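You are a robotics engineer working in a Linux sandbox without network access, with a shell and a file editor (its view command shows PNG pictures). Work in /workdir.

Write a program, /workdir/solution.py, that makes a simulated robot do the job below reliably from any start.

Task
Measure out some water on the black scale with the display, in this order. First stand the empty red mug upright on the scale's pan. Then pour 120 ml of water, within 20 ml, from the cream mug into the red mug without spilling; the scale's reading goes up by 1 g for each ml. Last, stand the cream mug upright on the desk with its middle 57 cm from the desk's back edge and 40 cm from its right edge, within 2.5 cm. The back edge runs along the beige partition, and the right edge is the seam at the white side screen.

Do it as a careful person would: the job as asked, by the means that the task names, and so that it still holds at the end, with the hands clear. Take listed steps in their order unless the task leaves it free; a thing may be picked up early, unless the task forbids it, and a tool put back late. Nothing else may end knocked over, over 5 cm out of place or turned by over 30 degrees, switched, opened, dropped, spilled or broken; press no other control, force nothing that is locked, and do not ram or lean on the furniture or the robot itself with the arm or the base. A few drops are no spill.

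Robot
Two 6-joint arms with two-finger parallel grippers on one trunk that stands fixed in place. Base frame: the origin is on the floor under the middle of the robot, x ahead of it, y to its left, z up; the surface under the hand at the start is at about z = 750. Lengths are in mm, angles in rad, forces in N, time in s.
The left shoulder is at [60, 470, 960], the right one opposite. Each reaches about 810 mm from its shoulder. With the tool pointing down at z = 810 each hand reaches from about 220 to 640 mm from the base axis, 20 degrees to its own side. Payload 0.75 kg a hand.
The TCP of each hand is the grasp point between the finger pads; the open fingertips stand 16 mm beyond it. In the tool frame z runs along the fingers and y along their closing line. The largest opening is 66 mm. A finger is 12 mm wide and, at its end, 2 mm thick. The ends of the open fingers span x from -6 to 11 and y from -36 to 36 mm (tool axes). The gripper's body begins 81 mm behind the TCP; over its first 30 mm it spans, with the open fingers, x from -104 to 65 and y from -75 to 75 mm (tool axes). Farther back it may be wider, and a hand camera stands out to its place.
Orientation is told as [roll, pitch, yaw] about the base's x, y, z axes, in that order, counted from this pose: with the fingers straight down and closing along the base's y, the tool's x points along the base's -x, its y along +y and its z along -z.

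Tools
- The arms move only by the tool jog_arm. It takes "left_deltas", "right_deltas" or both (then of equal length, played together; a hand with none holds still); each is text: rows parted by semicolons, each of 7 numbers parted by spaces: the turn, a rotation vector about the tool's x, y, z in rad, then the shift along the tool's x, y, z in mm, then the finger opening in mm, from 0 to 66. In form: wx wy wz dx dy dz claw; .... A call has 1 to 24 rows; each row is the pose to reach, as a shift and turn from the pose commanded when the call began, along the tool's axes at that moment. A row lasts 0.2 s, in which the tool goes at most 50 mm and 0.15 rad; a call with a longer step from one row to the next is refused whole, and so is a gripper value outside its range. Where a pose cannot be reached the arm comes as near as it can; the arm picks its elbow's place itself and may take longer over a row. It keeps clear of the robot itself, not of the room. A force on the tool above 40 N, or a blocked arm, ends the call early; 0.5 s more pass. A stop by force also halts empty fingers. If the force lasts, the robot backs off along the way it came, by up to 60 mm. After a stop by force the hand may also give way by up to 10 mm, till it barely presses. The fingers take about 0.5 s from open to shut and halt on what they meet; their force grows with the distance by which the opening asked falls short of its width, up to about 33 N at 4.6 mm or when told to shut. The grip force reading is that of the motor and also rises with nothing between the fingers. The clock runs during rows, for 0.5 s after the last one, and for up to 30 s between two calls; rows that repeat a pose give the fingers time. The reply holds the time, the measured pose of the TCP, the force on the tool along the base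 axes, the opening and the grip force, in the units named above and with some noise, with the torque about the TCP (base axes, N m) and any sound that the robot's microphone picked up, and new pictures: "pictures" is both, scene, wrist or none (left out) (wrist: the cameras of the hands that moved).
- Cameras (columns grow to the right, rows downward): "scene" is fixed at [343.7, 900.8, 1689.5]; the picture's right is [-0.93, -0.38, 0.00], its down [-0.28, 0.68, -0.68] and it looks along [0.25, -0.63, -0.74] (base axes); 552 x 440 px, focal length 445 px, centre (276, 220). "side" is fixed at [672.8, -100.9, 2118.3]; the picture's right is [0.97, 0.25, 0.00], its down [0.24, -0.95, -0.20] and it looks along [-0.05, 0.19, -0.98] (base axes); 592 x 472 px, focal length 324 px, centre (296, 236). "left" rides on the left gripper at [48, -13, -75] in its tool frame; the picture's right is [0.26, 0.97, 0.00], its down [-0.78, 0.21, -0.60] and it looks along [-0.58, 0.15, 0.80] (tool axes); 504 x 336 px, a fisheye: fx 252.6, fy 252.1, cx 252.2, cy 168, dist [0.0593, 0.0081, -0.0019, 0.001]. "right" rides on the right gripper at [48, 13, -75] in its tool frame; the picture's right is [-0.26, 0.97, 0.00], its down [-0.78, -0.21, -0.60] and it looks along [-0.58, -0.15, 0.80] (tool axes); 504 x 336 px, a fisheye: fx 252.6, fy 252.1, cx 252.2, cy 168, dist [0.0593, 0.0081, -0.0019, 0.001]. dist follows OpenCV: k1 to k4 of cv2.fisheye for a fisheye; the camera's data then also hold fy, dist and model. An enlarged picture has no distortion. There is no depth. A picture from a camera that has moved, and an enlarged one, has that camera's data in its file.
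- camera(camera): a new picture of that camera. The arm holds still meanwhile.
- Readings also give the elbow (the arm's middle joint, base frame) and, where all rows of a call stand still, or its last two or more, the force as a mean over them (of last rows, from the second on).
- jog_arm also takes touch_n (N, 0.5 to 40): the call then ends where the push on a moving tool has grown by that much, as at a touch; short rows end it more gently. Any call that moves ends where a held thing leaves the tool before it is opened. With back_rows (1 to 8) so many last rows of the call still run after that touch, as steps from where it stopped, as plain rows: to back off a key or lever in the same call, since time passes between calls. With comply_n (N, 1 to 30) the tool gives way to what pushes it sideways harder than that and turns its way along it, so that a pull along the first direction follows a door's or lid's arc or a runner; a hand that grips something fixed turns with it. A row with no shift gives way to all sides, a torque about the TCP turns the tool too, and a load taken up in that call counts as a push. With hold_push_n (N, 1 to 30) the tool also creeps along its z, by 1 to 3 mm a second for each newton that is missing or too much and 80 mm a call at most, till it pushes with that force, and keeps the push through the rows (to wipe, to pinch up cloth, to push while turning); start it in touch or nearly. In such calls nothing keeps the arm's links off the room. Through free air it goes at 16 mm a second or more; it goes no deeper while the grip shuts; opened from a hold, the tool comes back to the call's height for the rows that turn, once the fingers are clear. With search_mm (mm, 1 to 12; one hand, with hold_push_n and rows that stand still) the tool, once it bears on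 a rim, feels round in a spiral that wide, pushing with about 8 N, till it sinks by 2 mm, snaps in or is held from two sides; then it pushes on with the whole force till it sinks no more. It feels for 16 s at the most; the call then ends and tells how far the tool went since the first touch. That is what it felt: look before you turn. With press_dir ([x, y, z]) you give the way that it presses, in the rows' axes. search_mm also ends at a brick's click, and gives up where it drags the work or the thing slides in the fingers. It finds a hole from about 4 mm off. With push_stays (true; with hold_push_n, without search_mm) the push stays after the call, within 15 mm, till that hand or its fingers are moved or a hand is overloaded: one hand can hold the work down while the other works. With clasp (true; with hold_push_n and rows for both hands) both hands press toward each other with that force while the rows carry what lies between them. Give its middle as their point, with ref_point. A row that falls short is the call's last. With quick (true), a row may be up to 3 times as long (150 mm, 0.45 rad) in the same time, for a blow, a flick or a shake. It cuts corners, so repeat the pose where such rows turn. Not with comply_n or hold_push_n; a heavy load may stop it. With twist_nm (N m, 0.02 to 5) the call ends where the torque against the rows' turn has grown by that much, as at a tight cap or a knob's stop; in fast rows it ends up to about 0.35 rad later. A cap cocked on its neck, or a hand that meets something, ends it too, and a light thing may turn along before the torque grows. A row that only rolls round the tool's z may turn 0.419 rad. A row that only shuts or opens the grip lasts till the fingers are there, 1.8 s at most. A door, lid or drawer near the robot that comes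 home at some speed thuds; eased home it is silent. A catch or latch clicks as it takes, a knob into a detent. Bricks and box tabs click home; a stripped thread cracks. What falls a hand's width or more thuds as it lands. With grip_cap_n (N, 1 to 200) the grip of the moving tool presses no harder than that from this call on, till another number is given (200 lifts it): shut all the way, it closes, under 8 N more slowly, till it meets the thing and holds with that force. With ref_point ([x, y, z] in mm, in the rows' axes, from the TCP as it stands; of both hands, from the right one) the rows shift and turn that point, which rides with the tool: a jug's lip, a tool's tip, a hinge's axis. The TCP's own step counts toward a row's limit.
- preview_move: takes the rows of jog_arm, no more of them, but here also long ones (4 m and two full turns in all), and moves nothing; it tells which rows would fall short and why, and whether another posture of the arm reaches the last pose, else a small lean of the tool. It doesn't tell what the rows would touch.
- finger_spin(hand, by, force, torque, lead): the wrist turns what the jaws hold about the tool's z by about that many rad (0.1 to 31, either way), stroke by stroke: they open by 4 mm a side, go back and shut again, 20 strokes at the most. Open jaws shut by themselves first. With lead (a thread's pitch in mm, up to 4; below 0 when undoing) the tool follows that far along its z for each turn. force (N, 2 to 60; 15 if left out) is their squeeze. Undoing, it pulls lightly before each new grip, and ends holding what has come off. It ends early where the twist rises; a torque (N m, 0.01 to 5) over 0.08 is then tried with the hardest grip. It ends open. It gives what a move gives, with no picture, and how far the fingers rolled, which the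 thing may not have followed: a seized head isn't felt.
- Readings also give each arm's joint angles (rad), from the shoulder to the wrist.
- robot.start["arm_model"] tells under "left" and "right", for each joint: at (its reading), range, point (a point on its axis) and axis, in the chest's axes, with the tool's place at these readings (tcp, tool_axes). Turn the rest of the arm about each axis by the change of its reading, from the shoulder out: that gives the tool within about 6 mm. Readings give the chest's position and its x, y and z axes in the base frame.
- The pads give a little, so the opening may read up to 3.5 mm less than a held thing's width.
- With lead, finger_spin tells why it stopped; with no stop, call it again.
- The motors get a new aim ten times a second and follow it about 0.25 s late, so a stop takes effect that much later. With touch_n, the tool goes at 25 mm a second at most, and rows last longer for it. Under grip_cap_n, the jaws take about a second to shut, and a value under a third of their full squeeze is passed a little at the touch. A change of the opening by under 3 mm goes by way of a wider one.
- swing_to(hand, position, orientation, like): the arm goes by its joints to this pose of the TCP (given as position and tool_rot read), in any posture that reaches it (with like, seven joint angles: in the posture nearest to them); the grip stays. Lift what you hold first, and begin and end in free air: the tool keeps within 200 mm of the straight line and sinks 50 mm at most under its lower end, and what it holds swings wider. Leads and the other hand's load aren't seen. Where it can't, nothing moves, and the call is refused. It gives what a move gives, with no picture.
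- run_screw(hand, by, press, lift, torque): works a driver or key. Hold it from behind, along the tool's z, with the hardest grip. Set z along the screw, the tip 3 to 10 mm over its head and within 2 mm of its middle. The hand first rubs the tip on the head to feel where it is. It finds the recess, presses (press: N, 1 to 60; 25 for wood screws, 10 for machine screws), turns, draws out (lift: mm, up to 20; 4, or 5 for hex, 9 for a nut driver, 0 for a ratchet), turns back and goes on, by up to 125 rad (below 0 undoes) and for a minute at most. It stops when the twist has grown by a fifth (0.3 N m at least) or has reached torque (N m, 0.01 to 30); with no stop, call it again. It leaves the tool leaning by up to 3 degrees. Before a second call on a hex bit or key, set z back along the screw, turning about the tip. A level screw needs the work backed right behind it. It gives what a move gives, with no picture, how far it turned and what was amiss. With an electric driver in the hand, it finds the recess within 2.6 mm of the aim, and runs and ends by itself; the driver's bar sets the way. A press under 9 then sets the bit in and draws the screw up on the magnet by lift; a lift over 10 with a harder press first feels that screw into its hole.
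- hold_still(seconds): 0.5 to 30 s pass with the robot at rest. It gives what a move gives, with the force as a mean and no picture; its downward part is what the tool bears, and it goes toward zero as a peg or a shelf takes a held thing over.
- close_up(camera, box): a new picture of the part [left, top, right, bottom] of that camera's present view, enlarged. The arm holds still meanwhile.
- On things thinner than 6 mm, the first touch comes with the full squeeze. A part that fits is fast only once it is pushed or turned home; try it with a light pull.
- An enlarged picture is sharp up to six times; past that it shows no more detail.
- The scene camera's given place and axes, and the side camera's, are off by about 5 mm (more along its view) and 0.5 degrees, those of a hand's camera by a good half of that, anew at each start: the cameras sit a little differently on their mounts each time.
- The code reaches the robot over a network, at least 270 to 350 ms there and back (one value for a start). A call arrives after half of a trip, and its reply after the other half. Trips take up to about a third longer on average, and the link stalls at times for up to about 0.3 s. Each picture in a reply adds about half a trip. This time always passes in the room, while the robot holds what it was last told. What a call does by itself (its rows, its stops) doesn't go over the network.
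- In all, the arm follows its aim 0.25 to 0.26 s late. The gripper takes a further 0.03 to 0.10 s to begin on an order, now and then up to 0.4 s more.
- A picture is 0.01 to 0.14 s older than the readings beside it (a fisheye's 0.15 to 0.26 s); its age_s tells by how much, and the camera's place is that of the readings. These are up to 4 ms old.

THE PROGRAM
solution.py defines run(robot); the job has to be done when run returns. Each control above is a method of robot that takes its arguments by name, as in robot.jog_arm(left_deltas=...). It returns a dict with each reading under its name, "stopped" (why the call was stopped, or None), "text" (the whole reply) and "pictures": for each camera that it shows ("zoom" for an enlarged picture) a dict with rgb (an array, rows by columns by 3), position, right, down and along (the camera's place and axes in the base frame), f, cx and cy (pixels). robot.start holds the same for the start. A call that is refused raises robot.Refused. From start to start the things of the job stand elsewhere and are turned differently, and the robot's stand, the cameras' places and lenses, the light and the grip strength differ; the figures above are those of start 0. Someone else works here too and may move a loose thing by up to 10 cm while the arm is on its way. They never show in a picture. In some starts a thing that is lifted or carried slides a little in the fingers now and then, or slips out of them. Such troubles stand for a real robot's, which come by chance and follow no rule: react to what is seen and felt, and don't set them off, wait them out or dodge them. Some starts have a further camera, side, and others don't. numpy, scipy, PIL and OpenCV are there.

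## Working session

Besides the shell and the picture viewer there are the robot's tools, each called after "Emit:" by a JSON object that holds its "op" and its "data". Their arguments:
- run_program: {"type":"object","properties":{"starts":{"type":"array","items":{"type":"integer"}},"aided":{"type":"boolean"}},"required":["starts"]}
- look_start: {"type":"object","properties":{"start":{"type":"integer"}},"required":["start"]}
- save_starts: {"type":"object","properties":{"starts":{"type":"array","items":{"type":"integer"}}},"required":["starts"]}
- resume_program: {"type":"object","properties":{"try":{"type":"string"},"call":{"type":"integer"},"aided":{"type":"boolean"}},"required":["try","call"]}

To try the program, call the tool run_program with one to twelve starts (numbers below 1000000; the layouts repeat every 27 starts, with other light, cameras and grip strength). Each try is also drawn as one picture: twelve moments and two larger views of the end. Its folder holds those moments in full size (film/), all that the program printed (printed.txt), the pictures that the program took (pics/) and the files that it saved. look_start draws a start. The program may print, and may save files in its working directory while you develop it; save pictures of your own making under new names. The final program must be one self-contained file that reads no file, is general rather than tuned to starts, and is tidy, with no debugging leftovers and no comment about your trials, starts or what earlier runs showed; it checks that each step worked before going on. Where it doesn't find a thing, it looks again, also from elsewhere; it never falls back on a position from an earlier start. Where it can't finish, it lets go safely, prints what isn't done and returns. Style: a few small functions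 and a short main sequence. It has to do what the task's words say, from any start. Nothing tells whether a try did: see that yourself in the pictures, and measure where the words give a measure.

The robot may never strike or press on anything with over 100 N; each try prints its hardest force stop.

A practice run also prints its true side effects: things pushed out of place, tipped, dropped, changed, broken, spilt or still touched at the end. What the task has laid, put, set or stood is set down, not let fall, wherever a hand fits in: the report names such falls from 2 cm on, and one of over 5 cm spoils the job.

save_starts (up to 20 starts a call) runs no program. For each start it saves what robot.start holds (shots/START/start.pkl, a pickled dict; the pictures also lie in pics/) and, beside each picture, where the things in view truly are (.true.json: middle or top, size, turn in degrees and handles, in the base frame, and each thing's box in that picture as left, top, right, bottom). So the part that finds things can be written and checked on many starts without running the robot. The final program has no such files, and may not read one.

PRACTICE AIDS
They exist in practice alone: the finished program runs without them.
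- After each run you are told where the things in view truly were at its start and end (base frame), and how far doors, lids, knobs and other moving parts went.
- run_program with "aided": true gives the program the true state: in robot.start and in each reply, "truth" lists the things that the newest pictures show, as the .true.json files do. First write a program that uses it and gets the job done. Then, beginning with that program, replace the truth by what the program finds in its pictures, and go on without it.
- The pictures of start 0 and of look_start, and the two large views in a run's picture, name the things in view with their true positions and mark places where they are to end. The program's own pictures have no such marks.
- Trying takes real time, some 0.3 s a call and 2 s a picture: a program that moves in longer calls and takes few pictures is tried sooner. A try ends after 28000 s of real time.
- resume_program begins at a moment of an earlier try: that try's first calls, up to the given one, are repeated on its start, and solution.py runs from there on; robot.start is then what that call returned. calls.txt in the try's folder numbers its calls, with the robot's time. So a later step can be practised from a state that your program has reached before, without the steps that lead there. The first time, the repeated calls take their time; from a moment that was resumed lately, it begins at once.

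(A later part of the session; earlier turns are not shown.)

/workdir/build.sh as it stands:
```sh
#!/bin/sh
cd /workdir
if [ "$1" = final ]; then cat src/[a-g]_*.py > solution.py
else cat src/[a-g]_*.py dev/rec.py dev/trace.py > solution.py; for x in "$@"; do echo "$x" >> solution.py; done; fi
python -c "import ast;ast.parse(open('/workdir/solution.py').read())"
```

View /workdir/runs/037_start136/film.png

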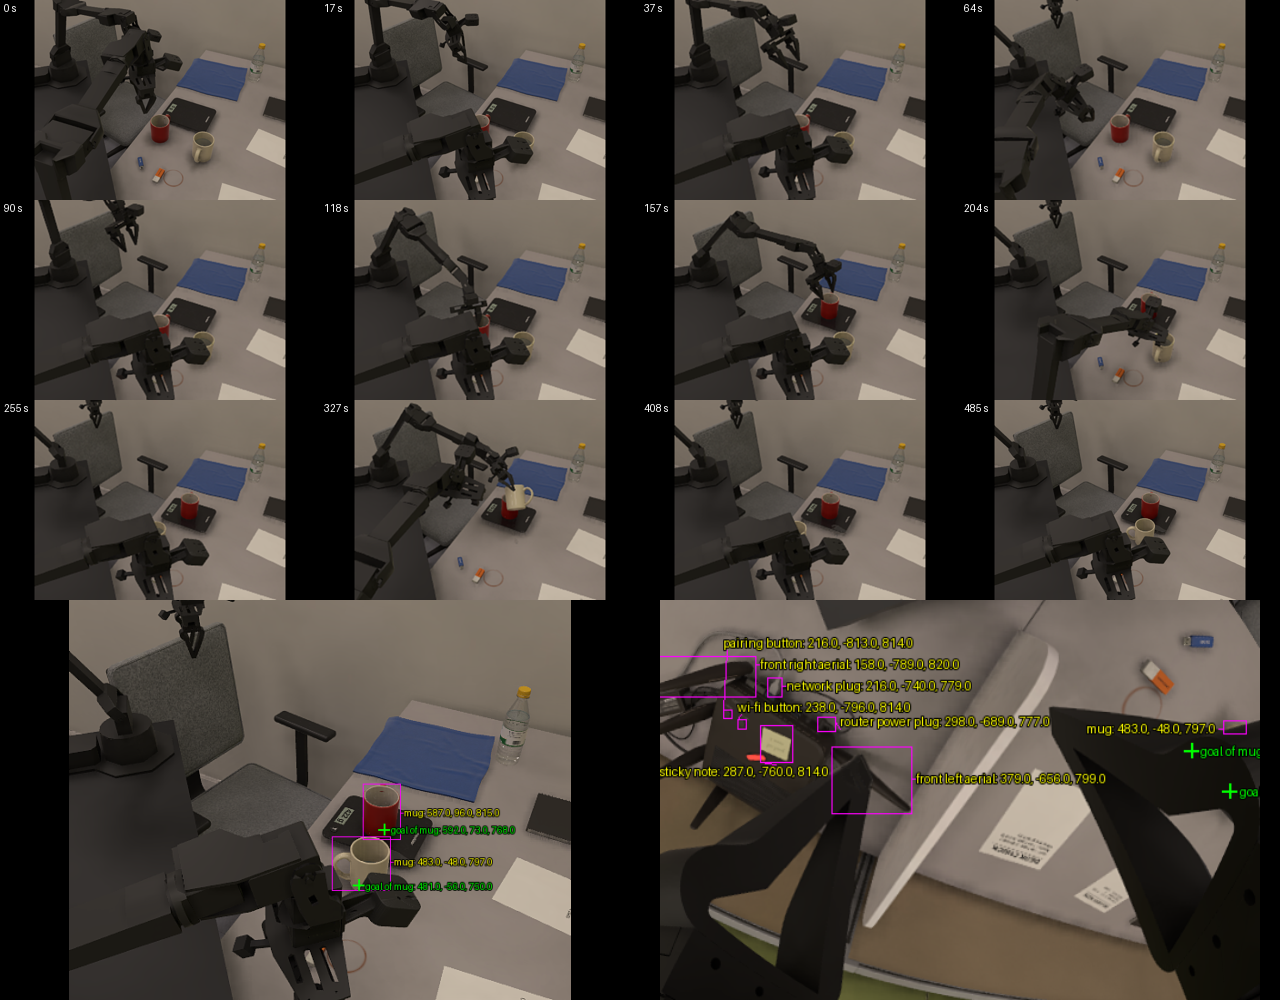

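```bash
cd /workdir; ./build.sh; tail -3 solution.py; cat src/e_plan.py
```

```text
DROP_SIDE = False
_wrap(Job, 'tip', lambda s, r, *a: T('reached', round(s.reached, 1)))
_wrap(Job, 'lift', lambda s, r, m, p, R: T('lifted', m.holder.pose()[0] - p, 'M', round(moments(m.holder.side, m.holder.joints, m.mass)[1], 2)))


# ---------------------------------------------------------------- planning

RELAY_COST = 9.0
Hold = collections.namedtuple('Hold', 'arm pose settled lean side')
ANGLES = np.arange(36) * 10 * DEG
SUMS = (np.arange(36)[:, None] + np.arange(36)) % 36
BITE, ABOVE, LIFT = 22.0, 60.0, 37.0
HAND_SLICES = ((16, (-6, 6), 21, 2), (-15, (-10, 12), 34, 2), (-48, (-15, 18), 47, 3),
               (-81, (-104, 65), 75, 6), (-140, (-104, 75), 75, 6), (-200, (-60, 60), 60, 4))
HAND = np.concatenate([grid(np.linspace(*span, count), np.linspace(-half, half, count), [z]).reshape(-1, 3)
                       for z, span, half, count in HAND_SLICES])
SHELL = np.concatenate([MUG_R * heading(ANGLES[::2]) + height * Z for height in (0, 32, 64, MUG_H)]
                       + [[(55, 0, 25), (72, 0, 45), (HANDLE_R, 0, 66), (62, 0, 88)]])


def pinch(lean, side, bite=BITE):
    """The pose of a tool that pinches a mug's rim on the mug's x, which is on the tool's left (side 1) or right."""
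    return np.array([WALL_R, -side * (4 + 6 * np.tan(lean)), MUG_H - bite]), tool(-side * np.pi / 2, lean)


def hold_of(arm, lean, side):
    """A way to hold a mug, with the pose that it settles to once lifted, as the wall wedges leaning fingers out."""
    return Hold(arm, pinch(lean, side), pinch(0.82 * lean, side, BITE - 16 * lean ** 2), lean, side)


def back_of(hold):
    """The azimuth of a held mug's back; the lip that it pours over is opposite, and lies towards the wrist."""
    grip = azimuth(hold[0])
    return grip + 0.7 * np.arcsin(hold[1][:, 2] @ heading(grip + np.pi / 2))


def pouring_hold(hold):
    """The pose of the tool that holds a mug, in the mug's axes turned to have x towards its back."""
    return compose((np.zeros(3), spin(Z, -back_of(hold))), hold)


def tilted(red, back, degrees, reach=0, gap=14):
    """The pose of a mug that pours, its x towards this azimuth, with its lip so far beyond the red mug's middle."""
    tilt = degrees * DEG
    R = spin(Z, back) @ spin(Y, -tilt)
    rise = gap + max(min((MUG_R + reach) / np.tan(tilt), MUG_H * np.cos(tilt)), 0)
    return red - reach * heading(back) + (MUG_H + rise) * Z - R @ [-MUG_R, 0, MUG_H], R


def beside(red, back, arm):
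    """The upright pose from which the pouring mug begins to tilt; near enough to the shoulder to be raised there."""
    offset = (2 * MUG_R + 26) * heading(back)
    inwards = (SHOULDER[arm.side] - red - offset) * [1, 1, 0]
    drawn = offset + np.clip(norm(inwards) - 545, 0, 130) * unit(inwards)
    return red + max(norm(drawn), norm(offset)) * unit(drawn) + 70 * Z, spin(Z, back)


def crowding(gap):
    return np.inf if gap < 4 else max(2 - gap / 15, 0) ** 2


def apart_from_handle(angle, least):
    """The cost of a direction that lies this far from a handle's."""
    spare = np.abs(wrap(angle)) - least * DEG
    return np.where(spare < 0, np.inf, np.clip(1 - spare / 0.5, 0, 1))


def relative(costs):
    return costs - costs.min() if costs.min() < np.inf else np.zeros_like(costs)


class Planner:
    """Rates ways to handle a mug. Its tables run over holds and over the angle from the handle round to the grip."""

    def __init__(self, sight):
        self.sight, self.bare = sight, False
        self.holds = [hold_of(arm, lean, side) for arm in sight.arms.values()
                      for lean in DEG * np.array([0, 15, 30, 38, 45]) for side in (1, -1)]
        self.free_lip = np.array([apart_from_handle(ANGLES + back_of(hold.settled) + np.pi, 60) for hold in self.holds])

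    def room(self, points, mug):
        """The least gap between points and the furniture or the standing mugs other than this one."""
        desk = (points - self.sight.desk.p) @ self.sight.desk.R
        gaps = [np.maximum(points[:, 0] - PLATFORM_X, points[:, 2] - PLATFORM_Z),
                np.max([np.abs(desk[:, 1]) - 25, -SCREEN_LENGTH - 10 - desk[:, 0], desk[:, 2] - SCREEN_H], axis=0)]
        for other in (self.sight.red, self.sight.cream):
            if other is not mug and not other.holder:
                x, y, z = ((points - other.p) @ other.R).T
                flat = np.minimum(np.hypot(x, y) - MUG_R, np.hypot(x - x.clip(0, HANDLE_R - 7), y) - 7)
                gaps.append(np.maximum(flat, z - MUG_H))
        return np.min(gaps)

    def cost(self, arm, hold, load, poses, ignored):
        """How awkward and how tight it is to hold a mug in these poses."""
        tools = [compose(pose, hold) for pose in poses]
        total = np.inf if joint_path(arm.side, tools, 1.6) is None else 0
        for pose, (p, R) in zip(poses, tools):
            total += strain(arm.side, p, R, load, pose[0] + pose[1][:, 2] * MUG_H / 2)
            if total == np.inf:
                return total
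            twist = wrap(azimuth(R[:, 1]) - np.pi / 2 - azimuth(p - SHOULDER[arm.side]))
            total += twist ** 4 / 3 + crowding(self.room(p + HAND @ R.T, ignored))
        return total / len(poses)

    def standing(self, mug, arm, hold, foot, lifting):
        """Costs of lifting a mug at this place or of lowering it there, by the azimuth of the hold's x."""
        load, rises = (0.8 * mug.mass, (0, ABOVE)) if lifting else (0.5 * mug.mass, (0, LIFT))
        return np.array([self.cost(arm, hold, load, [(foot + rise * Z, spin(Z, angle)) for rise in rises], mug)
                         for angle in ANGLES])

    def handle_room(self, mug, foot):
        """Costs of a mug's standing at this place, by its handle's azimuth."""
        return np.array([crowding(self.room(foot + SHELL @ spin(Z, handle).T, mug)) for handle in ANGLES])

    def pouring(self, arm, hold, red):
        """Costs of pouring into a mug at this place, by the azimuth of the cream mug's back."""
        def poses(back):
            tilts = [tilted(red, back, degrees) for degrees in (34, 50, 67, 85)]
            return [beside(red, back, arm), between(beside(red, back, arm), tilts[0], 0.5), *tilts]

        def detour(back):
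            way = np.linspace(self.sight.cream.p, beside(red, back, arm)[0], 12) - red
            return 1 - np.cos(back - azimuth(way[0])) + 3 * (norm(way[1:, :2]).min() < 2 * MUG_R)

        return np.array([self.cost(arm, pouring_hold(hold), POURED_MASS, poses(back), self.sight.red) + detour(back)
                         for back in ANGLES])

    def stands(self, mug, foot, lifting):
        """The table for a mug that is lifted at this place or lowered there, by its handle's azimuth as well."""
        table = np.array([self.standing(mug, hold.arm, hold.pose if lifting else hold.settled, foot, lifting)
                          + 6 * lifting * hold.lean ** 4 for hold in self.holds])
        behind = np.array([wrap(-hold.side * ANGLES) for hold in self.holds])
        spare = np.where(behind > 0, behind - 0.6 * np.array([[hold.lean] for hold in self.holds]), -behind) - 45 * DEG
        return table[:, SUMS] + np.where(spare < 0, np.inf, np.clip(1 - spare / 0.4, 0, 1))[:, :, None]

    def picking(self, mug):
        return self.stands(mug, mug.p, True)[:, :, round(azimuth(mug.R[:, 0]) / ANGLES[1]) % 36]

    def putting(self, mug, foot, wish=0):
        return (self.stands(mug, foot, False) + self.handle_room(mug, foot) + wish).min(2)

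    def serving(self, red):
        """Costs of pouring and of setting the mug aside afterwards, by hold and by the azimuth of the back."""
        aside = self.putting(self.sight.cream, self.sight.mark()).min(1).clip(0, RELAY_COST)
        return np.array([self.pouring(hold.arm, hold.settled, red) for hold in self.holds]) + aside[:, None]

    def free_spots(self, views):
        """Places that these or earlier views show as plain, bare desk, well away from the scale and the mark."""
        desk, scale = self.sight.desk, self.sight.scale
        spots = desk.at(grid(np.arange(-660, -300, 30), np.arange(100, 800, 30), [0]).reshape(-1, 3))
        discs = spots[:, None] + np.concatenate([radius * heading(ANGLES) for radius in range(8, 57, 8)])
        for view in views:
            light, *tints = (view.read(channel, discs) for channel in (LIGHT, YELLOW, RED))
            self.bare |= (light.min(1) > 0.55) & (np.ptp(light, axis=1) < 0.3) & (np.abs(tints).max((0, 2)) < 0.09)
        return spots[self.bare & ~scale.covers(discs).any(1) & (norm(spots - self.sight.mark()) > 70)]

    def route(self, mug, end):
        """A way for a held mug to this pose, as the mug's poses: round what is in the way, else over it. It is low,
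        but leaves the mug room to slide down in the fingers without catching on the scale."""
        def fares(way):
            """How much worse the way gets than its ends: in room, in the elbow's stretch and in the shoulder's load."""
            poses = [between(a, b, share) for a, b in zip([start, *way], way) for share in np.linspace(0, 1, 8)]
            tools = [compose(pose, mug.hold) for pose in poses]
            path = joint_path(mug.holder.side, tools, 2.0)
            if path is None:
                return -np.inf
            gaps = [self.room(np.r_[p + SHELL @ R.T, q + HAND @ S.T], mug) for (p, R), (q, S) in zip(poses, tools)]
            loads = [moments(mug.holder.side, joints, mug.mass)[1] for joints in path]
            margins = np.c_[gaps, np.array(path)[:, 2], np.negative(loads)].clip(max=[18, 0.95, -SURE_MOMENT])
            return (margins.min(0) - margins[[0, -1]].min(0)) @ [1, 50, 50]

        mug.ride()
        start, across = (mug.p, mug.R), np.cross(Z, unit((end[0] - mug.p) * [1, 1, 0]))
        middle, ways = between(start, end, 0.5), []
        for least, swerve in itertools.product((0, SCALE_Z + MUG_H + 22), (0, 40, -40, 80, -80, 130, -130)):
            stops = [start, *[(middle[0] + swerve * across, middle[1])] * (swerve != 0), end]
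            track = np.concatenate([np.linspace(a[0], b[0], 8) for a, b in zip(stops, stops[1:])])
            height = max(least, LIFT + max(self.sight.scale.ground(p) for p in track))
            ways.append([(np.r_[p[:2], height], R) for p, R in stops] + [end])
        return max(ways, key=lambda way: min(fares(way), -2))

    def hovering(self, mug, hold, grip):
        """A pose above a grip, drawn back so that the hand's camera sees the whole mug."""
        p, R = compose((mug.p + ABOVE * Z, spin(Z, grip)), hold.pose)
        backs = np.outer(np.linspace(30 + ABOVE * np.tan(hold.lean), 0, 4), heading(grip + hold.side * np.pi / 2))
        return p + next((back for back in backs if strain(hold.arm.side, p + back, R) < np.inf), 0), R

    def waiting(self, back):
        """The pose in which the held cream mug waits for the pouring: low over the bare desk, if the arm bears it."""
        cream = self.sight.cream
        p, R = beside(self.sight.red.p, back, cream.holder)
        low = np.r_[(p + self.sight.scale.way_off(p))[:2], DESK_Z + LIFT]
        return p if cream.holder.overloaded(compose((low, R), pouring_hold(cream.hold)), cream.mass) else low, R

    def outlooks(self, arm, back):
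        """Poses from which the free hand sees the display and both mugs, clear of the pouring; the best first."""
        sight, display, red = self.sight, self.sight.scale.at(DISPLAY_AT), self.sight.red.p
        poses = [beside(red, back, sight.cream.holder), *(tilted(red, back, degrees) for degrees in (40, 60, 85)),
                 self.waiting(back)]
        tools = [compose(pose, pouring_hold(sight.cream.hold)) for pose in poses]
        swept = [np.r_[p + SHELL @ R.T, q + HAND @ S.T] for (p, R), (q, S) in zip(poses, tools)]
        target, found = (display + sight.red.at(Z * MUG_H)) / 2, []
        for height in (950, 1030, 1110):
            for cost, (p, R) in arm.vantages(target, azimuth(target - SHOULDER[arm.side]), 200, height):
                hand = p + HAND @ R.T
                if cdist(hand, np.concatenate(swept)).min() > 90 and self.room(hand, None) > 60:
                    line = np.linspace(display, p + R @ [48, 0, -75], 30)
                    hidden = self.room(line, None) < 25 or cdist(line, swept[1]).min() < 35
                    found.append((cost + 6 * hidden, (p, R)))
        return sorted(found, key=lambda entry: entry[0])
```

Emit:
{"op": "run_program", "data": {"starts": [174,175,176,177,178,179,180,181,182,183,184,189], "aided": true}}

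```text
start 174: the program ran to its end; ended at 289 s after 180 calls; force stops 0; side effects: none; picture: runs/038_start174/film.png
truly, at the start (base frame, mm): mug middle [310.0, 188.0, 797.0], turned 78.0 degrees; post scale pan top [547.0, 320.0, 768.0], turned -90.0 degrees; mug middle [484.0, -30.0, 797.0], turned -90.0 degrees; spare desk top [610.0, 360.0, 750.0], turned -90.0 degrees; usb stick middle [340.0, -20.0, 754.0], turned -50.0 degrees; eraser middle [559.0, -40.0, 756.0], turned -90.0 degrees; post scale tare button middle [443.0, 265.0, 769.0], slid to -0.0 (shut 0.0, open 2.0)
truly, at the end (base frame, mm): mug middle [553.0, 335.0, 815.0], turned 77.0 degrees; post scale pan top [547.0, 320.0, 768.0], turned -90.0 degrees; mug middle [430.0, 144.0, 797.0], turned -111.0 degrees; spare desk top [610.0, 360.0, 750.0], turned -90.0 degrees; microfibre cloth middle [401.0, 679.0, 753.0], its own corners [[223.0, 833.0, 743.0], [248.0, 511.0, 754.0], [570.0, 531.0, 753.0], [544.0, 853.0, 755.0]], 100% lying open; post scale tare button middle [443.0, 265.0, 769.0], slid to -0.0 (shut 0.0, open 2.0)
truly, parts that move: post scale tare button slides from 0 (shut) to 2 (open) mm: -0 at the start, -0 to -0 on the way, -0 at the end
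Done: standing the red mug on the scale.
Done: pouring 120 ml (111 ml weighed).
Done: standing the cream mug on its mark.

start 175: the program ran to its end; ended at 324 s after 186 calls; force stops 0; side effects: none; picture: runs/038_start175/film.png
truly, at the start (base frame, mm): mug middle [288.0, 122.0, 797.0], turned -93.0 degrees; post scale pan top [395.0, 320.0, 768.0], turned -90.0 degrees; mug middle [484.0, 94.0, 797.0], turned -90.0 degrees; spare desk top [560.0, 360.0, 750.0], turned -90.0 degrees; usb stick middle [290.0, -20.0, 754.0], turned -50.0 degrees; eraser middle [407.0, -40.0, 756.0], turned -90.0 degrees; post scale tare button middle [291.0, 265.0, 769.0], slid to -0.0 (shut 0.0, open 2.0); post scale middle [377.0, 320.0, 759.0], turned -90.0 degrees
truly, at the end (base frame, mm): mug middle [416.0, 324.0, 815.0], turned 12.0 degrees; post scale pan top [395.0, 320.0, 768.0], turned -90.0 degrees; mug middle [385.0, 145.0, 797.0], turned -92.0 degrees; spare desk top [560.0, 360.0, 750.0], turned -90.0 degrees; post scale tare button middle [291.0, 265.0, 769.0], slid to -0.0 (shut 0.0, open 2.0); post scale middle [377.0, 320.0, 759.0], turned -90.0 degrees; microfibre cloth middle [351.0, 679.0, 753.0], its own corners [[174.0, 833.0, 743.0], [198.0, 511.0, 754.0], [520.0, 531.0, 753.0], [494.0, 853.0, 755.0]], 100% lying open; lid middle [550.0, 760.0, 960.0], turned -90.0 degrees
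truly, parts that move: post scale tare button slides from 0 (shut) to 2 (open) mm: -0 at the start, -0 to -0 on the way, -0 at the end
Done: standing the red mug on the scale.
Done: pouring 120 ml (127 ml weighed).
Done: standing the cream mug on its mark.

start 176: the program ran to its end; ended at 269 s after 164 calls; force stops 0; side effects: none; picture: runs/038_start176/film.png
truly, at the start (base frame, mm): mug middle [250.0, 180.0, 797.0], turned 126.0 degrees; post scale pan top [322.0, 370.0, 768.0], turned -90.0 degrees; mug middle [472.0, 94.0, 797.0], turned -90.0 degrees; spare desk top [510.0, 410.0, 750.0], turned -90.0 degrees; front right aerial middle [620.0, -547.0, 820.0], turned to -16.2 degrees (shut 0.0, open -75.0); post scale middle [304.0, 370.0, 759.0], turned -90.0 degrees; post scale tare button middle [218.0, 315.0, 769.0], slid to -0.0 (shut 0.0, open 2.0); network plug middle [626.0, -471.0, 779.0], turned -99.0 degrees; sticky note middle [690.0, -434.0, 814.0], turned -88.0 degrees; router power plug middle [648.0, -377.0, 777.0], turned -99.0 degrees; right aerial middle [708.0, -588.0, 824.0], turned to -5.1 degrees (shut 0.0, open -75.0); front left aerial middle [682.0, -296.0, 799.0], turned to 63.7 degrees (shut 0.0, open 75.0); left aerial middle [753.0, -364.0, 835.0], turned to -11.8 degrees (shut 0.0, open -75.0); wireless router middle [742.0, -464.0, 782.0], turned -99.0 degrees; adapter lead plug middle [711.0, -627.0, 763.0], turned -149.0 degrees
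truly, at the end (base frame, mm): mug middle [308.0, 374.0, 815.0], turned 159.0 degrees; post scale pan top [322.0, 370.0, 768.0], turned -90.0 degrees; mug middle [333.0, 191.0, 797.0], turned -101.0 degrees; spare desk top [510.0, 410.0, 750.0], turned -90.0 degrees; post scale middle [304.0, 370.0, 759.0], turned -90.0 degrees; post scale tare button middle [218.0, 315.0, 769.0], slid to -0.0 (shut 0.0, open 2.0); microfibre cloth middle [301.0, 729.0, 753.0], its own corners [[123.0, 883.0, 743.0], [148.0, 561.0, 754.0], [470.0, 581.0, 753.0], [444.0, 903.0, 755.0]], 100% lying open; lid middle [500.0, 810.0, 960.0], turned -90.0 degrees
truly, parts that move: front right aerial turns from 0 (shut) to -75 (open) degrees: -16.2 at the start, -16.2 to -16.2 on the way, -16.2 at the end; post scale tare button slides from 0 (shut) to 2 (open) mm: -0 at the start, -0 to -0 on the way, -0 at the end; right aerial turns from 0 (shut) to -75 (open) degrees: -5.1 at the start, -5.1 to -5.1 on the way, -5.1 at the end; front left aerial turns from 0 (shut) to 75 (open) degrees: 63.7 at the start, 63.7 to 63.7 on the way, 63.7 at the end; left aerial turns from 0 (shut) to -75 (open) degrees: -11.8 at the start, -11.8 to -11.8 on the way, -11.8 at the end
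Done: standing the red mug on the scale.
Done: pouring 120 ml (108 ml weighed).
Done: standing the cream mug on its mark.

start 177: the program ran to its end; ended at 439 s after 252 calls; force stops 0; side effects: none; picture: runs/038_start177/film.png
truly, at the start (base frame, mm): mug middle [240.0, 142.0, 797.0], turned -31.0 degrees; post scale pan top [357.0, 370.0, 768.0], turned -90.0 degrees; mug middle [504.0, 97.0, 797.0], turned -90.0 degrees; spare desk top [510.0, 410.0, 750.0], turned -90.0 degrees; post scale tare button middle [253.0, 315.0, 769.0], slid to -0.0 (shut 0.0, open 2.0); front right aerial middle [620.0, -547.0, 820.0], turned to -16.2 degrees (shut 0.0, open -75.0); post scale middle [339.0, 370.0, 759.0], turned -90.0 degrees; network plug middle [626.0, -471.0, 779.0], turned -99.0 degrees; sticky note middle [690.0, -434.0, 814.0], turned -88.0 degrees; router power plug middle [648.0, -377.0, 777.0], turned -99.0 degrees; right aerial middle [708.0, -588.0, 824.0], turned to -5.1 degrees (shut 0.0, open -75.0); front left aerial middle [682.0, -296.0, 799.0], turned to 63.7 degrees (shut 0.0, open 75.0); left aerial middle [753.0, -364.0, 835.0], turned to -11.8 degrees (shut 0.0, open -75.0); wireless router middle [742.0, -464.0, 782.0], turned -99.0 degrees; adapter lead plug middle [711.0, -627.0, 763.0], turned -149.0 degrees
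truly, at the end (base frame, mm): mug middle [375.0, 376.0, 815.0], turned 25.0 degrees; post scale pan top [357.0, 370.0, 768.0], turned -90.0 degrees; mug middle [334.0, 194.0, 797.0], turned -56.0 degrees; spare desk top [510.0, 410.0, 750.0], turned -90.0 degrees; post scale middle [339.0, 370.0, 759.0], turned -90.0 degrees; post scale tare button middle [253.0, 315.0, 769.0], slid to -0.0 (shut 0.0, open 2.0); microfibre cloth middle [301.0, 729.0, 753.0], its own corners [[123.0, 883.0, 743.0], [148.0, 561.0, 754.0], [470.0, 581.0, 753.0], [444.0, 903.0, 755.0]], 100% lying open; lid middle [500.0, 810.0, 960.0], turned -90.0 degrees
truly, parts that move: post scale tare button slides from 0 (shut) to 2 (open) mm: -0 at the start, -0 to -0 on the way, -0 at the end; front right aerial turns from 0 (shut) to -75 (open) degrees: -16.2 at the start, -16.2 to -16.2 on the way, -16.2 at the end; right aerial turns from 0 (shut) to -75 (open) degrees: -5.1 at the start, -5.1 to -5.1 on the way, -5.1 at the end; front left aerial turns from 0 (shut) to 75 (open) degrees: 63.7 at the start, 63.7 to 63.7 on the way, 63.7 at the end; left aerial turns from 0 (shut) to -75 (open) degrees: -11.8 at the start, -11.8 to -11.8 on the way, -11.8 at the end
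Trying again, since the cream mug is sliding out of the fingers.
Trying again, since the cream mug is sliding out of the fingers.
Done: standing the red mug on the scale.
Done: pouring 120 ml (110 ml weighed).
Done: standing the cream mug on its mark.

start 178: the program ran to its end; ended at 434 s after 242 calls; force stops 0; side effects: none; picture: runs/038_start178/film.png
truly, at the start (base frame, mm): mug middle [401.0, 30.0, 797.0], turned -62.0 degrees; post scale pan top [611.0, 54.0, 768.0], turned -135.0 degrees; mug middle [489.0, -209.0, 797.0], turned -135.0 degrees; spare desk top [757.0, -35.0, 750.0], turned -135.0 degrees; usb stick middle [297.0, -113.0, 754.0], turned -95.0 degrees; eraser middle [365.0, -209.0, 756.0], turned -135.0 degrees; post scale tare button middle [499.0, 88.0, 769.0], slid to -0.0 (shut 0.0, open 2.0)
truly, at the end (base frame, mm): mug middle [613.0, 70.0, 815.0], turned 10.0 degrees; post scale pan top [611.0, 54.0, 768.0], turned -135.0 degrees; mug middle [493.0, -69.0, 797.0], turned -75.0 degrees; spare desk top [757.0, -35.0, 750.0], turned -135.0 degrees; front left aerial middle [379.0, -656.0, 799.0], turned to 63.7 degrees (shut 0.0, open 75.0); router power plug middle [298.0, -689.0, 777.0], turned -144.0 degrees; sticky note middle [287.0, -760.0, 814.0], turned -133.0 degrees; left aerial middle [382.0, -755.0, 835.0], turned to -11.8 degrees (shut 0.0, open -75.0); network plug middle [216.0, -740.0, 779.0], turned -144.0 degrees; front right aerial middle [158.0, -789.0, 820.0], turned to -16.2 degrees (shut 0.0, open -75.0); wi-fi button middle [238.0, -796.0, 814.0], slid to -0.0 (shut 0.0, open 2.0); pairing button middle [216.0, -813.0, 814.0], slid to -0.0 (shut 0.0, open 2.0);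 rear left aerial middle [414.0, -777.0, 824.0], turned to -0.4 degrees (shut 0.0, open 75.0); eraser middle [365.0, -209.0, 756.0], turned -135.0 degrees
truly, parts that move: post scale tare button slides from 0 (shut) to 2 (open) mm: -0 at the start, -0 to -0 on the way, -0 at the end; front left aerial turns from 0 (shut) to 75 (open) degrees: 63.7 at the start, 63.7 to 63.7 on the way, 63.7 at the end; router power button slides from 0 (shut) to 2 (open) mm: -0 at the start, -0 to -0 on the way, -0 at the end; left aerial turns from 0 (shut) to -75 (open) degrees: -11.8 at the start, -11.8 to -11.8 on the way, -11.8 at the end; wi-fi button slides from 0 (shut) to 2 (open) mm: -0 at the start, -0 to -0 on the way, -0 at the end; front right aerial turns from 0 (shut) to -75 (open) degrees: -16.2 at the start, -16.2 to -16.2 on the way, -16.2 at the end; rear left aerial turns from 0 (shut) to 75 (open) degrees: -0.4 at the start, -0.4 to -0.4 on the way, -0.4 at the end; pairing button slides from 0 (shut) to 2 (open) mm: -0 at the start, -0 to -0 on the way, -0 at the end
Done: standing the red mug on the scale.
Done: pouring 120 ml (121 ml weighed).
Done: standing the cream mug on its mark.

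start 179: the program ran to its end; ended at 381 s after 214 calls; force stops 0; side effects: none; picture: runs/038_start179/film.png
truly, at the start (base frame, mm): mug middle [234.0, 147.0, 797.0], turned 0.0 degrees; post scale pan top [364.0, 320.0, 768.0], turned -90.0 degrees; mug middle [471.0, 47.0, 797.0], turned -90.0 degrees; spare desk top [510.0, 360.0, 750.0], turned -90.0 degrees; front right aerial middle [620.0, -597.0, 820.0], turned to -16.2 degrees (shut 0.0, open -75.0); network plug middle [626.0, -521.0, 779.0], turned -99.0 degrees; router power plug middle [648.0, -427.0, 777.0], turned -99.0 degrees; sticky note middle [690.0, -484.0, 814.0], turned -88.0 degrees; front left aerial middle [682.0, -346.0, 799.0], turned to 63.7 degrees (shut 0.0, open 75.0); right aerial middle [708.0, -638.0, 824.0], turned to -5.1 degrees (shut 0.0, open -75.0); left aerial middle [753.0, -414.0, 835.0], turned to -11.8 degrees (shut 0.0, open -75.0); post scale middle [346.0, 320.0, 759.0], turned -90.0 degrees; post scale tare button middle [260.0, 265.0, 769.0], slid to -0.0 (shut 0.0, open 2.0); wireless router middle [742.0, -514.0, 782.0], turned -99.0 degrees
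truly, at the end (base frame, mm): mug middle [384.0, 324.0, 815.0], turned 16.0 degrees; post scale pan top [364.0, 320.0, 768.0], turned -90.0 degrees; mug middle [338.0, 145.0, 797.0], turned -38.0 degrees; spare desk top [510.0, 360.0, 750.0], turned -90.0 degrees; post scale middle [346.0, 320.0, 759.0], turned -90.0 degrees; post scale tare button middle [260.0, 265.0, 769.0], slid to -0.0 (shut 0.0, open 2.0); microfibre cloth middle [301.0, 679.0, 753.0], its own corners [[123.0, 833.0, 743.0], [148.0, 511.0, 754.0], [470.0, 531.0, 753.0], [444.0, 853.0, 755.0]], 100% lying open; lid middle [500.0, 760.0, 960.0], turned -90.0 degrees
truly, parts that move: front right aerial turns from 0 (shut) to -75 (open) degrees: -16.2 at the start, -16.2 to -16.2 on the way, -16.2 at the end; front left aerial turns from 0 (shut) to 75 (open) degrees: 63.7 at the start, 63.7 to 63.7 on the way, 63.7 at the end; right aerial turns from 0 (shut) to -75 (open) degrees: -5.1 at the start, -5.1 to -5.1 on the way, -5.1 at the end; left aerial turns from 0 (shut) to -75 (open) degrees: -11.8 at the start, -11.8 to -11.8 on the way, -11.8 at the end; post scale tare button slides from 0 (shut) to 2 (open) mm: -0 at the start, -0 to -0 on the way, -0 at the end
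Trying again, since the cream mug is sliding out of the fingers.
Done: standing the red mug on the scale.
Done: pouring 120 ml (110 ml weighed).
Done: standing the cream mug on its mark.

start 180: the program ran to its end; ended at 321 s after 191 calls; force stops 0; side effects: none; picture: runs/038_start180/film.png
truly, at the start (base frame, mm): mug middle [236.0, 184.0, 797.0], turned -172.0 degrees; post scale pan top [350.0, 370.0, 768.0], turned -90.0 degrees; mug middle [466.0, 14.0, 797.0], turned -90.0 degrees; spare desk top [510.0, 410.0, 750.0], turned -90.0 degrees; post scale middle [332.0, 370.0, 759.0], turned -90.0 degrees; front right aerial middle [620.0, -547.0, 820.0], turned to -16.2 degrees (shut 0.0, open -75.0); post scale tare button middle [246.0, 315.0, 769.0], slid to -0.0 (shut 0.0, open 2.0); network plug middle [626.0, -471.0, 779.0], turned -99.0 degrees; sticky note middle [690.0, -434.0, 814.0], turned -88.0 degrees; lid middle [500.0, 810.0, 960.0], turned -90.0 degrees; router power plug middle [648.0, -377.0, 777.0], turned -99.0 degrees; right aerial middle [708.0, -588.0, 824.0], turned to -5.1 degrees (shut 0.0, open -75.0); front left aerial middle [682.0, -296.0, 799.0], turned to 63.7 degrees (shut 0.0, open 75.0); left aerial middle [753.0, -364.0, 835.0], turned to -11.8 degrees (shut 0.0, open -75.0); delivery note middle [700.0, 350.0, 750.0], its own corners [[606.0, 438.0, 750.0], [586.0, 291.0, 750.0], [794.0, 262.0, 750.0], [814.0, 409.0, 750.0]], 100% lying open
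truly, at the end (base frame, mm): mug middle [336.0, 375.0, 815.0], turned 166.0 degrees; post scale pan top [350.0, 370.0, 768.0], turned -90.0 degrees; mug middle [340.0, 195.0, 797.0], turned -35.0 degrees; spare desk top [510.0, 410.0, 750.0], turned -90.0 degrees; post scale middle [332.0, 370.0, 759.0], turned -90.0 degrees; post scale tare button middle [246.0, 315.0, 769.0], slid to -0.0 (shut 0.0, open 2.0); microfibre cloth middle [301.0, 729.0, 753.0], its own corners [[123.0, 883.0, 743.0], [148.0, 561.0, 754.0], [470.0, 581.0, 753.0], [444.0, 903.0, 755.0]], 100% lying open; lid middle [500.0, 810.0, 960.0], turned -90.0 degrees
truly, parts that move: front right aerial turns from 0 (shut) to -75 (open) degrees: -16.2 at the start, -16.2 to -16.2 on the way, -16.2 at the end; post scale tare button slides from 0 (shut) to 2 (open) mm: -0 at the start, -0 to -0 on the way, -0 at the end; right aerial turns from 0 (shut) to -75 (open) degrees: -5.1 at the start, -5.1 to -5.1 on the way, -5.1 at the end; front left aerial turns from 0 (shut) to 75 (open) degrees: 63.7 at the start, 63.7 to 63.7 on the way, 63.7 at the end; left aerial turns from 0 (shut) to -75 (open) degrees: -11.8 at the start, -11.8 to -11.8 on the way, -11.8 at the end
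Done: standing the red mug on the scale.
Done: pouring 120 ml (127 ml weighed).
Done: standing the cream mug on its mark.

start 181: the program ran to its end; ended at 316 s after 193 calls; force stops 0; side effects: none; picture: runs/038_start181/film.png
truly, at the start (base frame, mm): mug middle [269.0, 107.0, 797.0], turned -139.0 degrees; post scale pan top [385.0, 320.0, 768.0], turned -90.0 degrees; mug middle [523.0, -13.0, 797.0], turned -90.0 degrees; spare desk top [560.0, 360.0, 750.0], turned -90.0 degrees; usb stick middle [290.0, -20.0, 754.0], turned -50.0 degrees; eraser middle [397.0, -40.0, 756.0], turned -90.0 degrees; post scale middle [367.0, 320.0, 759.0], turned -90.0 degrees; post scale tare button middle [281.0, 265.0, 769.0], slid to -0.0 (shut 0.0, open 2.0); lid middle [550.0, 760.0, 960.0], turned -90.0 degrees
truly, at the end (base frame, mm): mug middle [371.0, 322.0, 815.0], turned 171.0 degrees; post scale pan top [385.0, 320.0, 768.0], turned -90.0 degrees; mug middle [378.0, 142.0, 797.0], turned -122.0 degrees; spare desk top [560.0, 360.0, 750.0], turned -90.0 degrees; post scale middle [367.0, 320.0, 759.0], turned -90.0 degrees; post scale tare button middle [281.0, 265.0, 769.0], slid to -0.0 (shut 0.0, open 2.0); microfibre cloth middle [351.0, 679.0, 753.0], its own corners [[174.0, 833.0, 743.0], [198.0, 511.0, 754.0], [520.0, 531.0, 753.0], [494.0, 853.0, 755.0]], 100% lying open; lid middle [550.0, 760.0, 960.0], turned -90.0 degrees
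truly, parts that move: post scale tare button slides from 0 (shut) to 2 (open) mm: -0 at the start, -0 to -0 on the way, -0 at the end; front left aerial turns from 0 (shut) to 75 (open) degrees: 63.7 at the start, 63.7 to 63.7 on the way, 63.7 at the end
Done: standing the red mug on the scale.
Done: pouring 120 ml (114 ml weighed).
Done: standing the cream mug on its mark.

start 182: the program ran to its end; ended at 306 s after 194 calls; force stops 0; side effects: none; picture: runs/038_start182/film.png
truly, at the start (base frame, mm): mug middle [326.0, 110.0, 797.0], turned 66.0 degrees; post scale pan top [442.0, 320.0, 768.0], turned -90.0 degrees; mug middle [439.0, 63.0, 797.0], turned -90.0 degrees; spare desk top [510.0, 360.0, 750.0], turned -90.0 degrees; usb stick middle [240.0, -20.0, 754.0], turned -50.0 degrees; post scale tare button middle [338.0, 265.0, 769.0], slid to -0.0 (shut 0.0, open 2.0); eraser middle [454.0, -40.0, 756.0], turned -90.0 degrees; post scale middle [424.0, 320.0, 759.0], turned -90.0 degrees
truly, at the end (base frame, mm): mug middle [438.0, 337.0, 815.0], turned 106.0 degrees; post scale pan top [442.0, 320.0, 768.0], turned -90.0 degrees; mug middle [331.0, 144.0, 797.0], turned -103.0 degrees; spare desk top [510.0, 360.0, 750.0], turned -90.0 degrees; post scale tare button middle [338.0, 265.0, 769.0], slid to -0.0 (shut 0.0, open 2.0); microfibre cloth middle [301.0, 679.0, 753.0], its own corners [[123.0, 833.0, 743.0], [148.0, 511.0, 754.0], [470.0, 531.0, 753.0], [444.0, 853.0, 755.0]], 100% lying open; lid middle [500.0, 760.0, 960.0], turned -90.0 degrees; post scale middle [424.0, 320.0, 759.0], turned -90.0 degrees
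truly, parts that move: post scale tare button slides from 0 (shut) to 2 (open) mm: -0 at the start, -0 to -0 on the way, -0 at the end
Done: standing the red mug on the scale.
Done: pouring 120 ml (126 ml weighed).
Done: standing the cream mug on its mark.

start 183: the program ran to its end; ended at 385 s after 216 calls; force stops 0; side effects: none; picture: runs/038_start183/film.png
truly, at the start (base frame, mm): mug middle [297.0, 143.0, 797.0], turned 115.0 degrees; post scale pan top [389.0, 320.0, 768.0], turned -90.0 degrees; mug middle [503.0, 4.0, 797.0], turned -90.0 degrees; spare desk top [560.0, 360.0, 750.0], turned -90.0 degrees; usb stick middle [290.0, -20.0, 754.0], turned -50.0 degrees; eraser middle [401.0, -40.0, 756.0], turned -90.0 degrees; post scale middle [371.0, 320.0, 759.0], turned -90.0 degrees; post scale tare button middle [285.0, 265.0, 769.0], slid to -0.0 (shut 0.0, open 2.0); lid middle [550.0, 760.0, 960.0], turned -90.0 degrees; microfibre cloth middle [351.0, 679.0, 753.0], its own corners [[174.0, 833.0, 743.0], [198.0, 511.0, 754.0], [520.0, 531.0, 753.0], [494.0, 853.0, 755.0]], 100% lying open
truly, at the end (base frame, mm): mug middle [374.0, 326.0, 815.0], turned 158.0 degrees; post scale pan top [389.0, 320.0, 768.0], turned -90.0 degrees; mug middle [386.0, 142.0, 797.0], turned -49.0 degrees; spare desk top [560.0, 360.0, 750.0], turned -90.0 degrees; post scale tare button middle [285.0, 265.0, 769.0], slid to -0.0 (shut 0.0, open 2.0); post scale middle [371.0, 320.0, 759.0], turned -90.0 degrees; microfibre cloth middle [351.0, 679.0, 753.0], its own corners [[174.0, 833.0, 743.0], [198.0, 511.0, 754.0], [520.0, 531.0, 753.0], [494.0, 853.0, 755.0]], 100% lying open; lid middle [550.0, 760.0, 960.0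], turned -90.0 degrees
truly, parts that move: post scale tare button slides from 0 (shut) to 2 (open) mm: -0 at the start, -0 to -0 on the way, -0 at the end; front left aerial turns from 0 (shut) to 75 (open) degrees: 63.7 at the start, 63.7 to 63.7 on the way, 63.7 at the end
Trying again, since the red mug is sliding out of the fingers.
Done: standing the red mug on the scale.
Done: pouring 120 ml (125 ml weighed).
Done: standing the cream mug on its mark.

start 184: the program ran to its end; ended at 326 s after 194 calls; force stops 0; side effects: none; picture: runs/038_start184/film.png
truly, at the start (base frame, mm): mug middle [301.0, 84.0, 797.0], turned -11.0 degrees; post scale pan top [400.0, 320.0, 768.0], turned -90.0 degrees; mug middle [551.0, 53.0, 797.0], turned -90.0 degrees; spare desk top [560.0, 360.0, 750.0], turned -90.0 degrees; usb stick middle [290.0, -20.0, 754.0], turned -50.0 degrees; eraser middle [412.0, -40.0, 756.0], turned -90.0 degrees; post scale middle [382.0, 320.0, 759.0], turned -90.0 degrees; post scale tare button middle [296.0, 265.0, 769.0], slid to -0.0 (shut 0.0, open 2.0); lid middle [550.0, 760.0, 960.0], turned -90.0 degrees
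truly, at the end (base frame, mm): mug middle [418.0, 325.0, 815.0], turned 22.0 degrees; post scale pan top [400.0, 320.0, 768.0], turned -90.0 degrees; mug middle [383.0, 143.0, 797.0], turned -41.0 degrees; spare desk top [560.0, 360.0, 750.0], turned -90.0 degrees; post scale tare button middle [296.0, 265.0, 769.0], slid to -0.0 (shut 0.0, open 2.0); post scale middle [382.0, 320.0, 759.0], turned -90.0 degrees; microfibre cloth middle [351.0, 679.0, 753.0], its own corners [[174.0, 833.0, 743.0], [198.0, 511.0, 754.0], [520.0, 531.0, 753.0], [494.0, 853.0, 755.0]], 100% lying open; lid middle [550.0, 760.0, 960.0], turned -90.0 degrees
truly, parts that move: post scale tare button slides from 0 (shut) to 2 (open) mm: -0 at the start, -0 to -0 on the way, -0 at the end
Done: standing the red mug on the scale.
Done: pouring 120 ml (125 ml weighed).
Done: standing the cream mug on its mark.

start 189: the program ran to its end; ended at 594 s after 325 calls; force stops 0; side effects: spilled 12 ml or g; something was spilt; picture: runs/038_start189/film.png
truly, at the start (base frame, mm): mug middle [470.0, 107.0, 797.0], turned -16.0 degrees; post scale pan top [672.0, 134.0, 768.0], turned -135.0 degrees; mug middle [545.0, -117.0, 797.0], turned -135.0 degrees; spare desk top [827.0, 36.0, 750.0], turned -135.0 degrees; usb stick middle [368.0, -42.0, 754.0], turned -95.0 degrees; eraser middle [426.0, -129.0, 756.0], turned -135.0 degrees
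truly, at the end (base frame, mm): mug middle [667.0, 151.0, 815.0], turned 23.0 degrees; post scale pan top [672.0, 134.0, 768.0], turned -135.0 degrees; mug middle [565.0, 9.0, 797.0], turned -46.0 degrees; spare desk top [827.0, 36.0, 750.0], turned -135.0 degrees; router power plug middle [368.0, -618.0, 777.0], turned -144.0 degrees; front right aerial middle [229.0, -719.0, 820.0], turned to -16.2 degrees (shut 0.0, open -75.0); sticky note middle [358.0, -689.0, 814.0], turned -133.0 degrees; network plug middle [287.0, -669.0, 779.0], turned -144.0 degrees; front left aerial middle [450.0, -585.0, 799.0], turned to 63.7 degrees (shut 0.0, open 75.0); pairing button middle [286.0, -742.0, 814.0], slid to -0.0 (shut 0.0, open 2.0); left aerial middle [452.0, -684.0, 835.0], turned to -11.8 degrees (shut 0.0, open -75.0); rear left aerial middle [485.0, -706.0, 824.0], turned to -0.4 degrees (shut 0.0, open 75.0); wireless router middle [374.0, -746.0, 782.0], turned -144.0 degrees; right aerial middle [262.0, -811.0, 824.0], turned to -5.1 degrees (shut 0.0, open -75.0)
truly, parts that move: front right aerial turns from 0 (shut) to -75 (open) degrees: -16.2 at the start, -16.2 to -16.2 on the way, -16.2 at the end; router power button slides from 0 (shut) to 2 (open) mm: -0 at the start, -0 to -0 on the way, -0 at the end; front left aerial turns from 0 (shut) to 75 (open) degrees: 63.7 at the start, 63.7 to 63.7 on the way, 63.7 at the end; left aerial turns from 0 (shut) to -75 (open) degrees: -11.8 at the start, -11.8 to -11.8 on the way, -11.8 at the end; rear left aerial turns from 0 (shut) to 75 (open) degrees: -0.4 at the start, -0.4 to -0.4 on the way, -0.4 at the end; right aerial turns from 0 (shut) to -75 (open) degrees: -5.1 at the start, -5.1 to -5.1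 on the way, -5.1 at the end; post scale tare button slides from 0 (shut) to 2 (open) mm: -0 at the start, -0 to -0 on the way, -0 at the end; pairing button slides from 0 (shut) to 2 (open) mm: -0 at the start, -0 to -0 on the way, -0 at the end
   STOP/SOUND 174 stopped in row 17 (left hand): the held thing left the tool; the commanded pose is now the measured one None
Trying again, since the left arm did not get there (stopped in row 17 (left hand): the held thing left the tool; the commanded pose is now the measured one).
   STOP/SOUND 211 stopped in row 12 (left hand): the held thing left the tool; the commanded pose is now the measured one None
   STOP/SOUND 212 stopped (left hand): the held thing left the tool; the commanded pose is now the measured one None
Trying again, since the left arm did not get there (stopped in row 12 (left hand): the held thing left the tool; the commanded pose is now the measured one).
Done: standing the red mug on the scale.
Done: pouring 120 ml (112 ml weighed).
Done: standing the cream mug on its mark.
```

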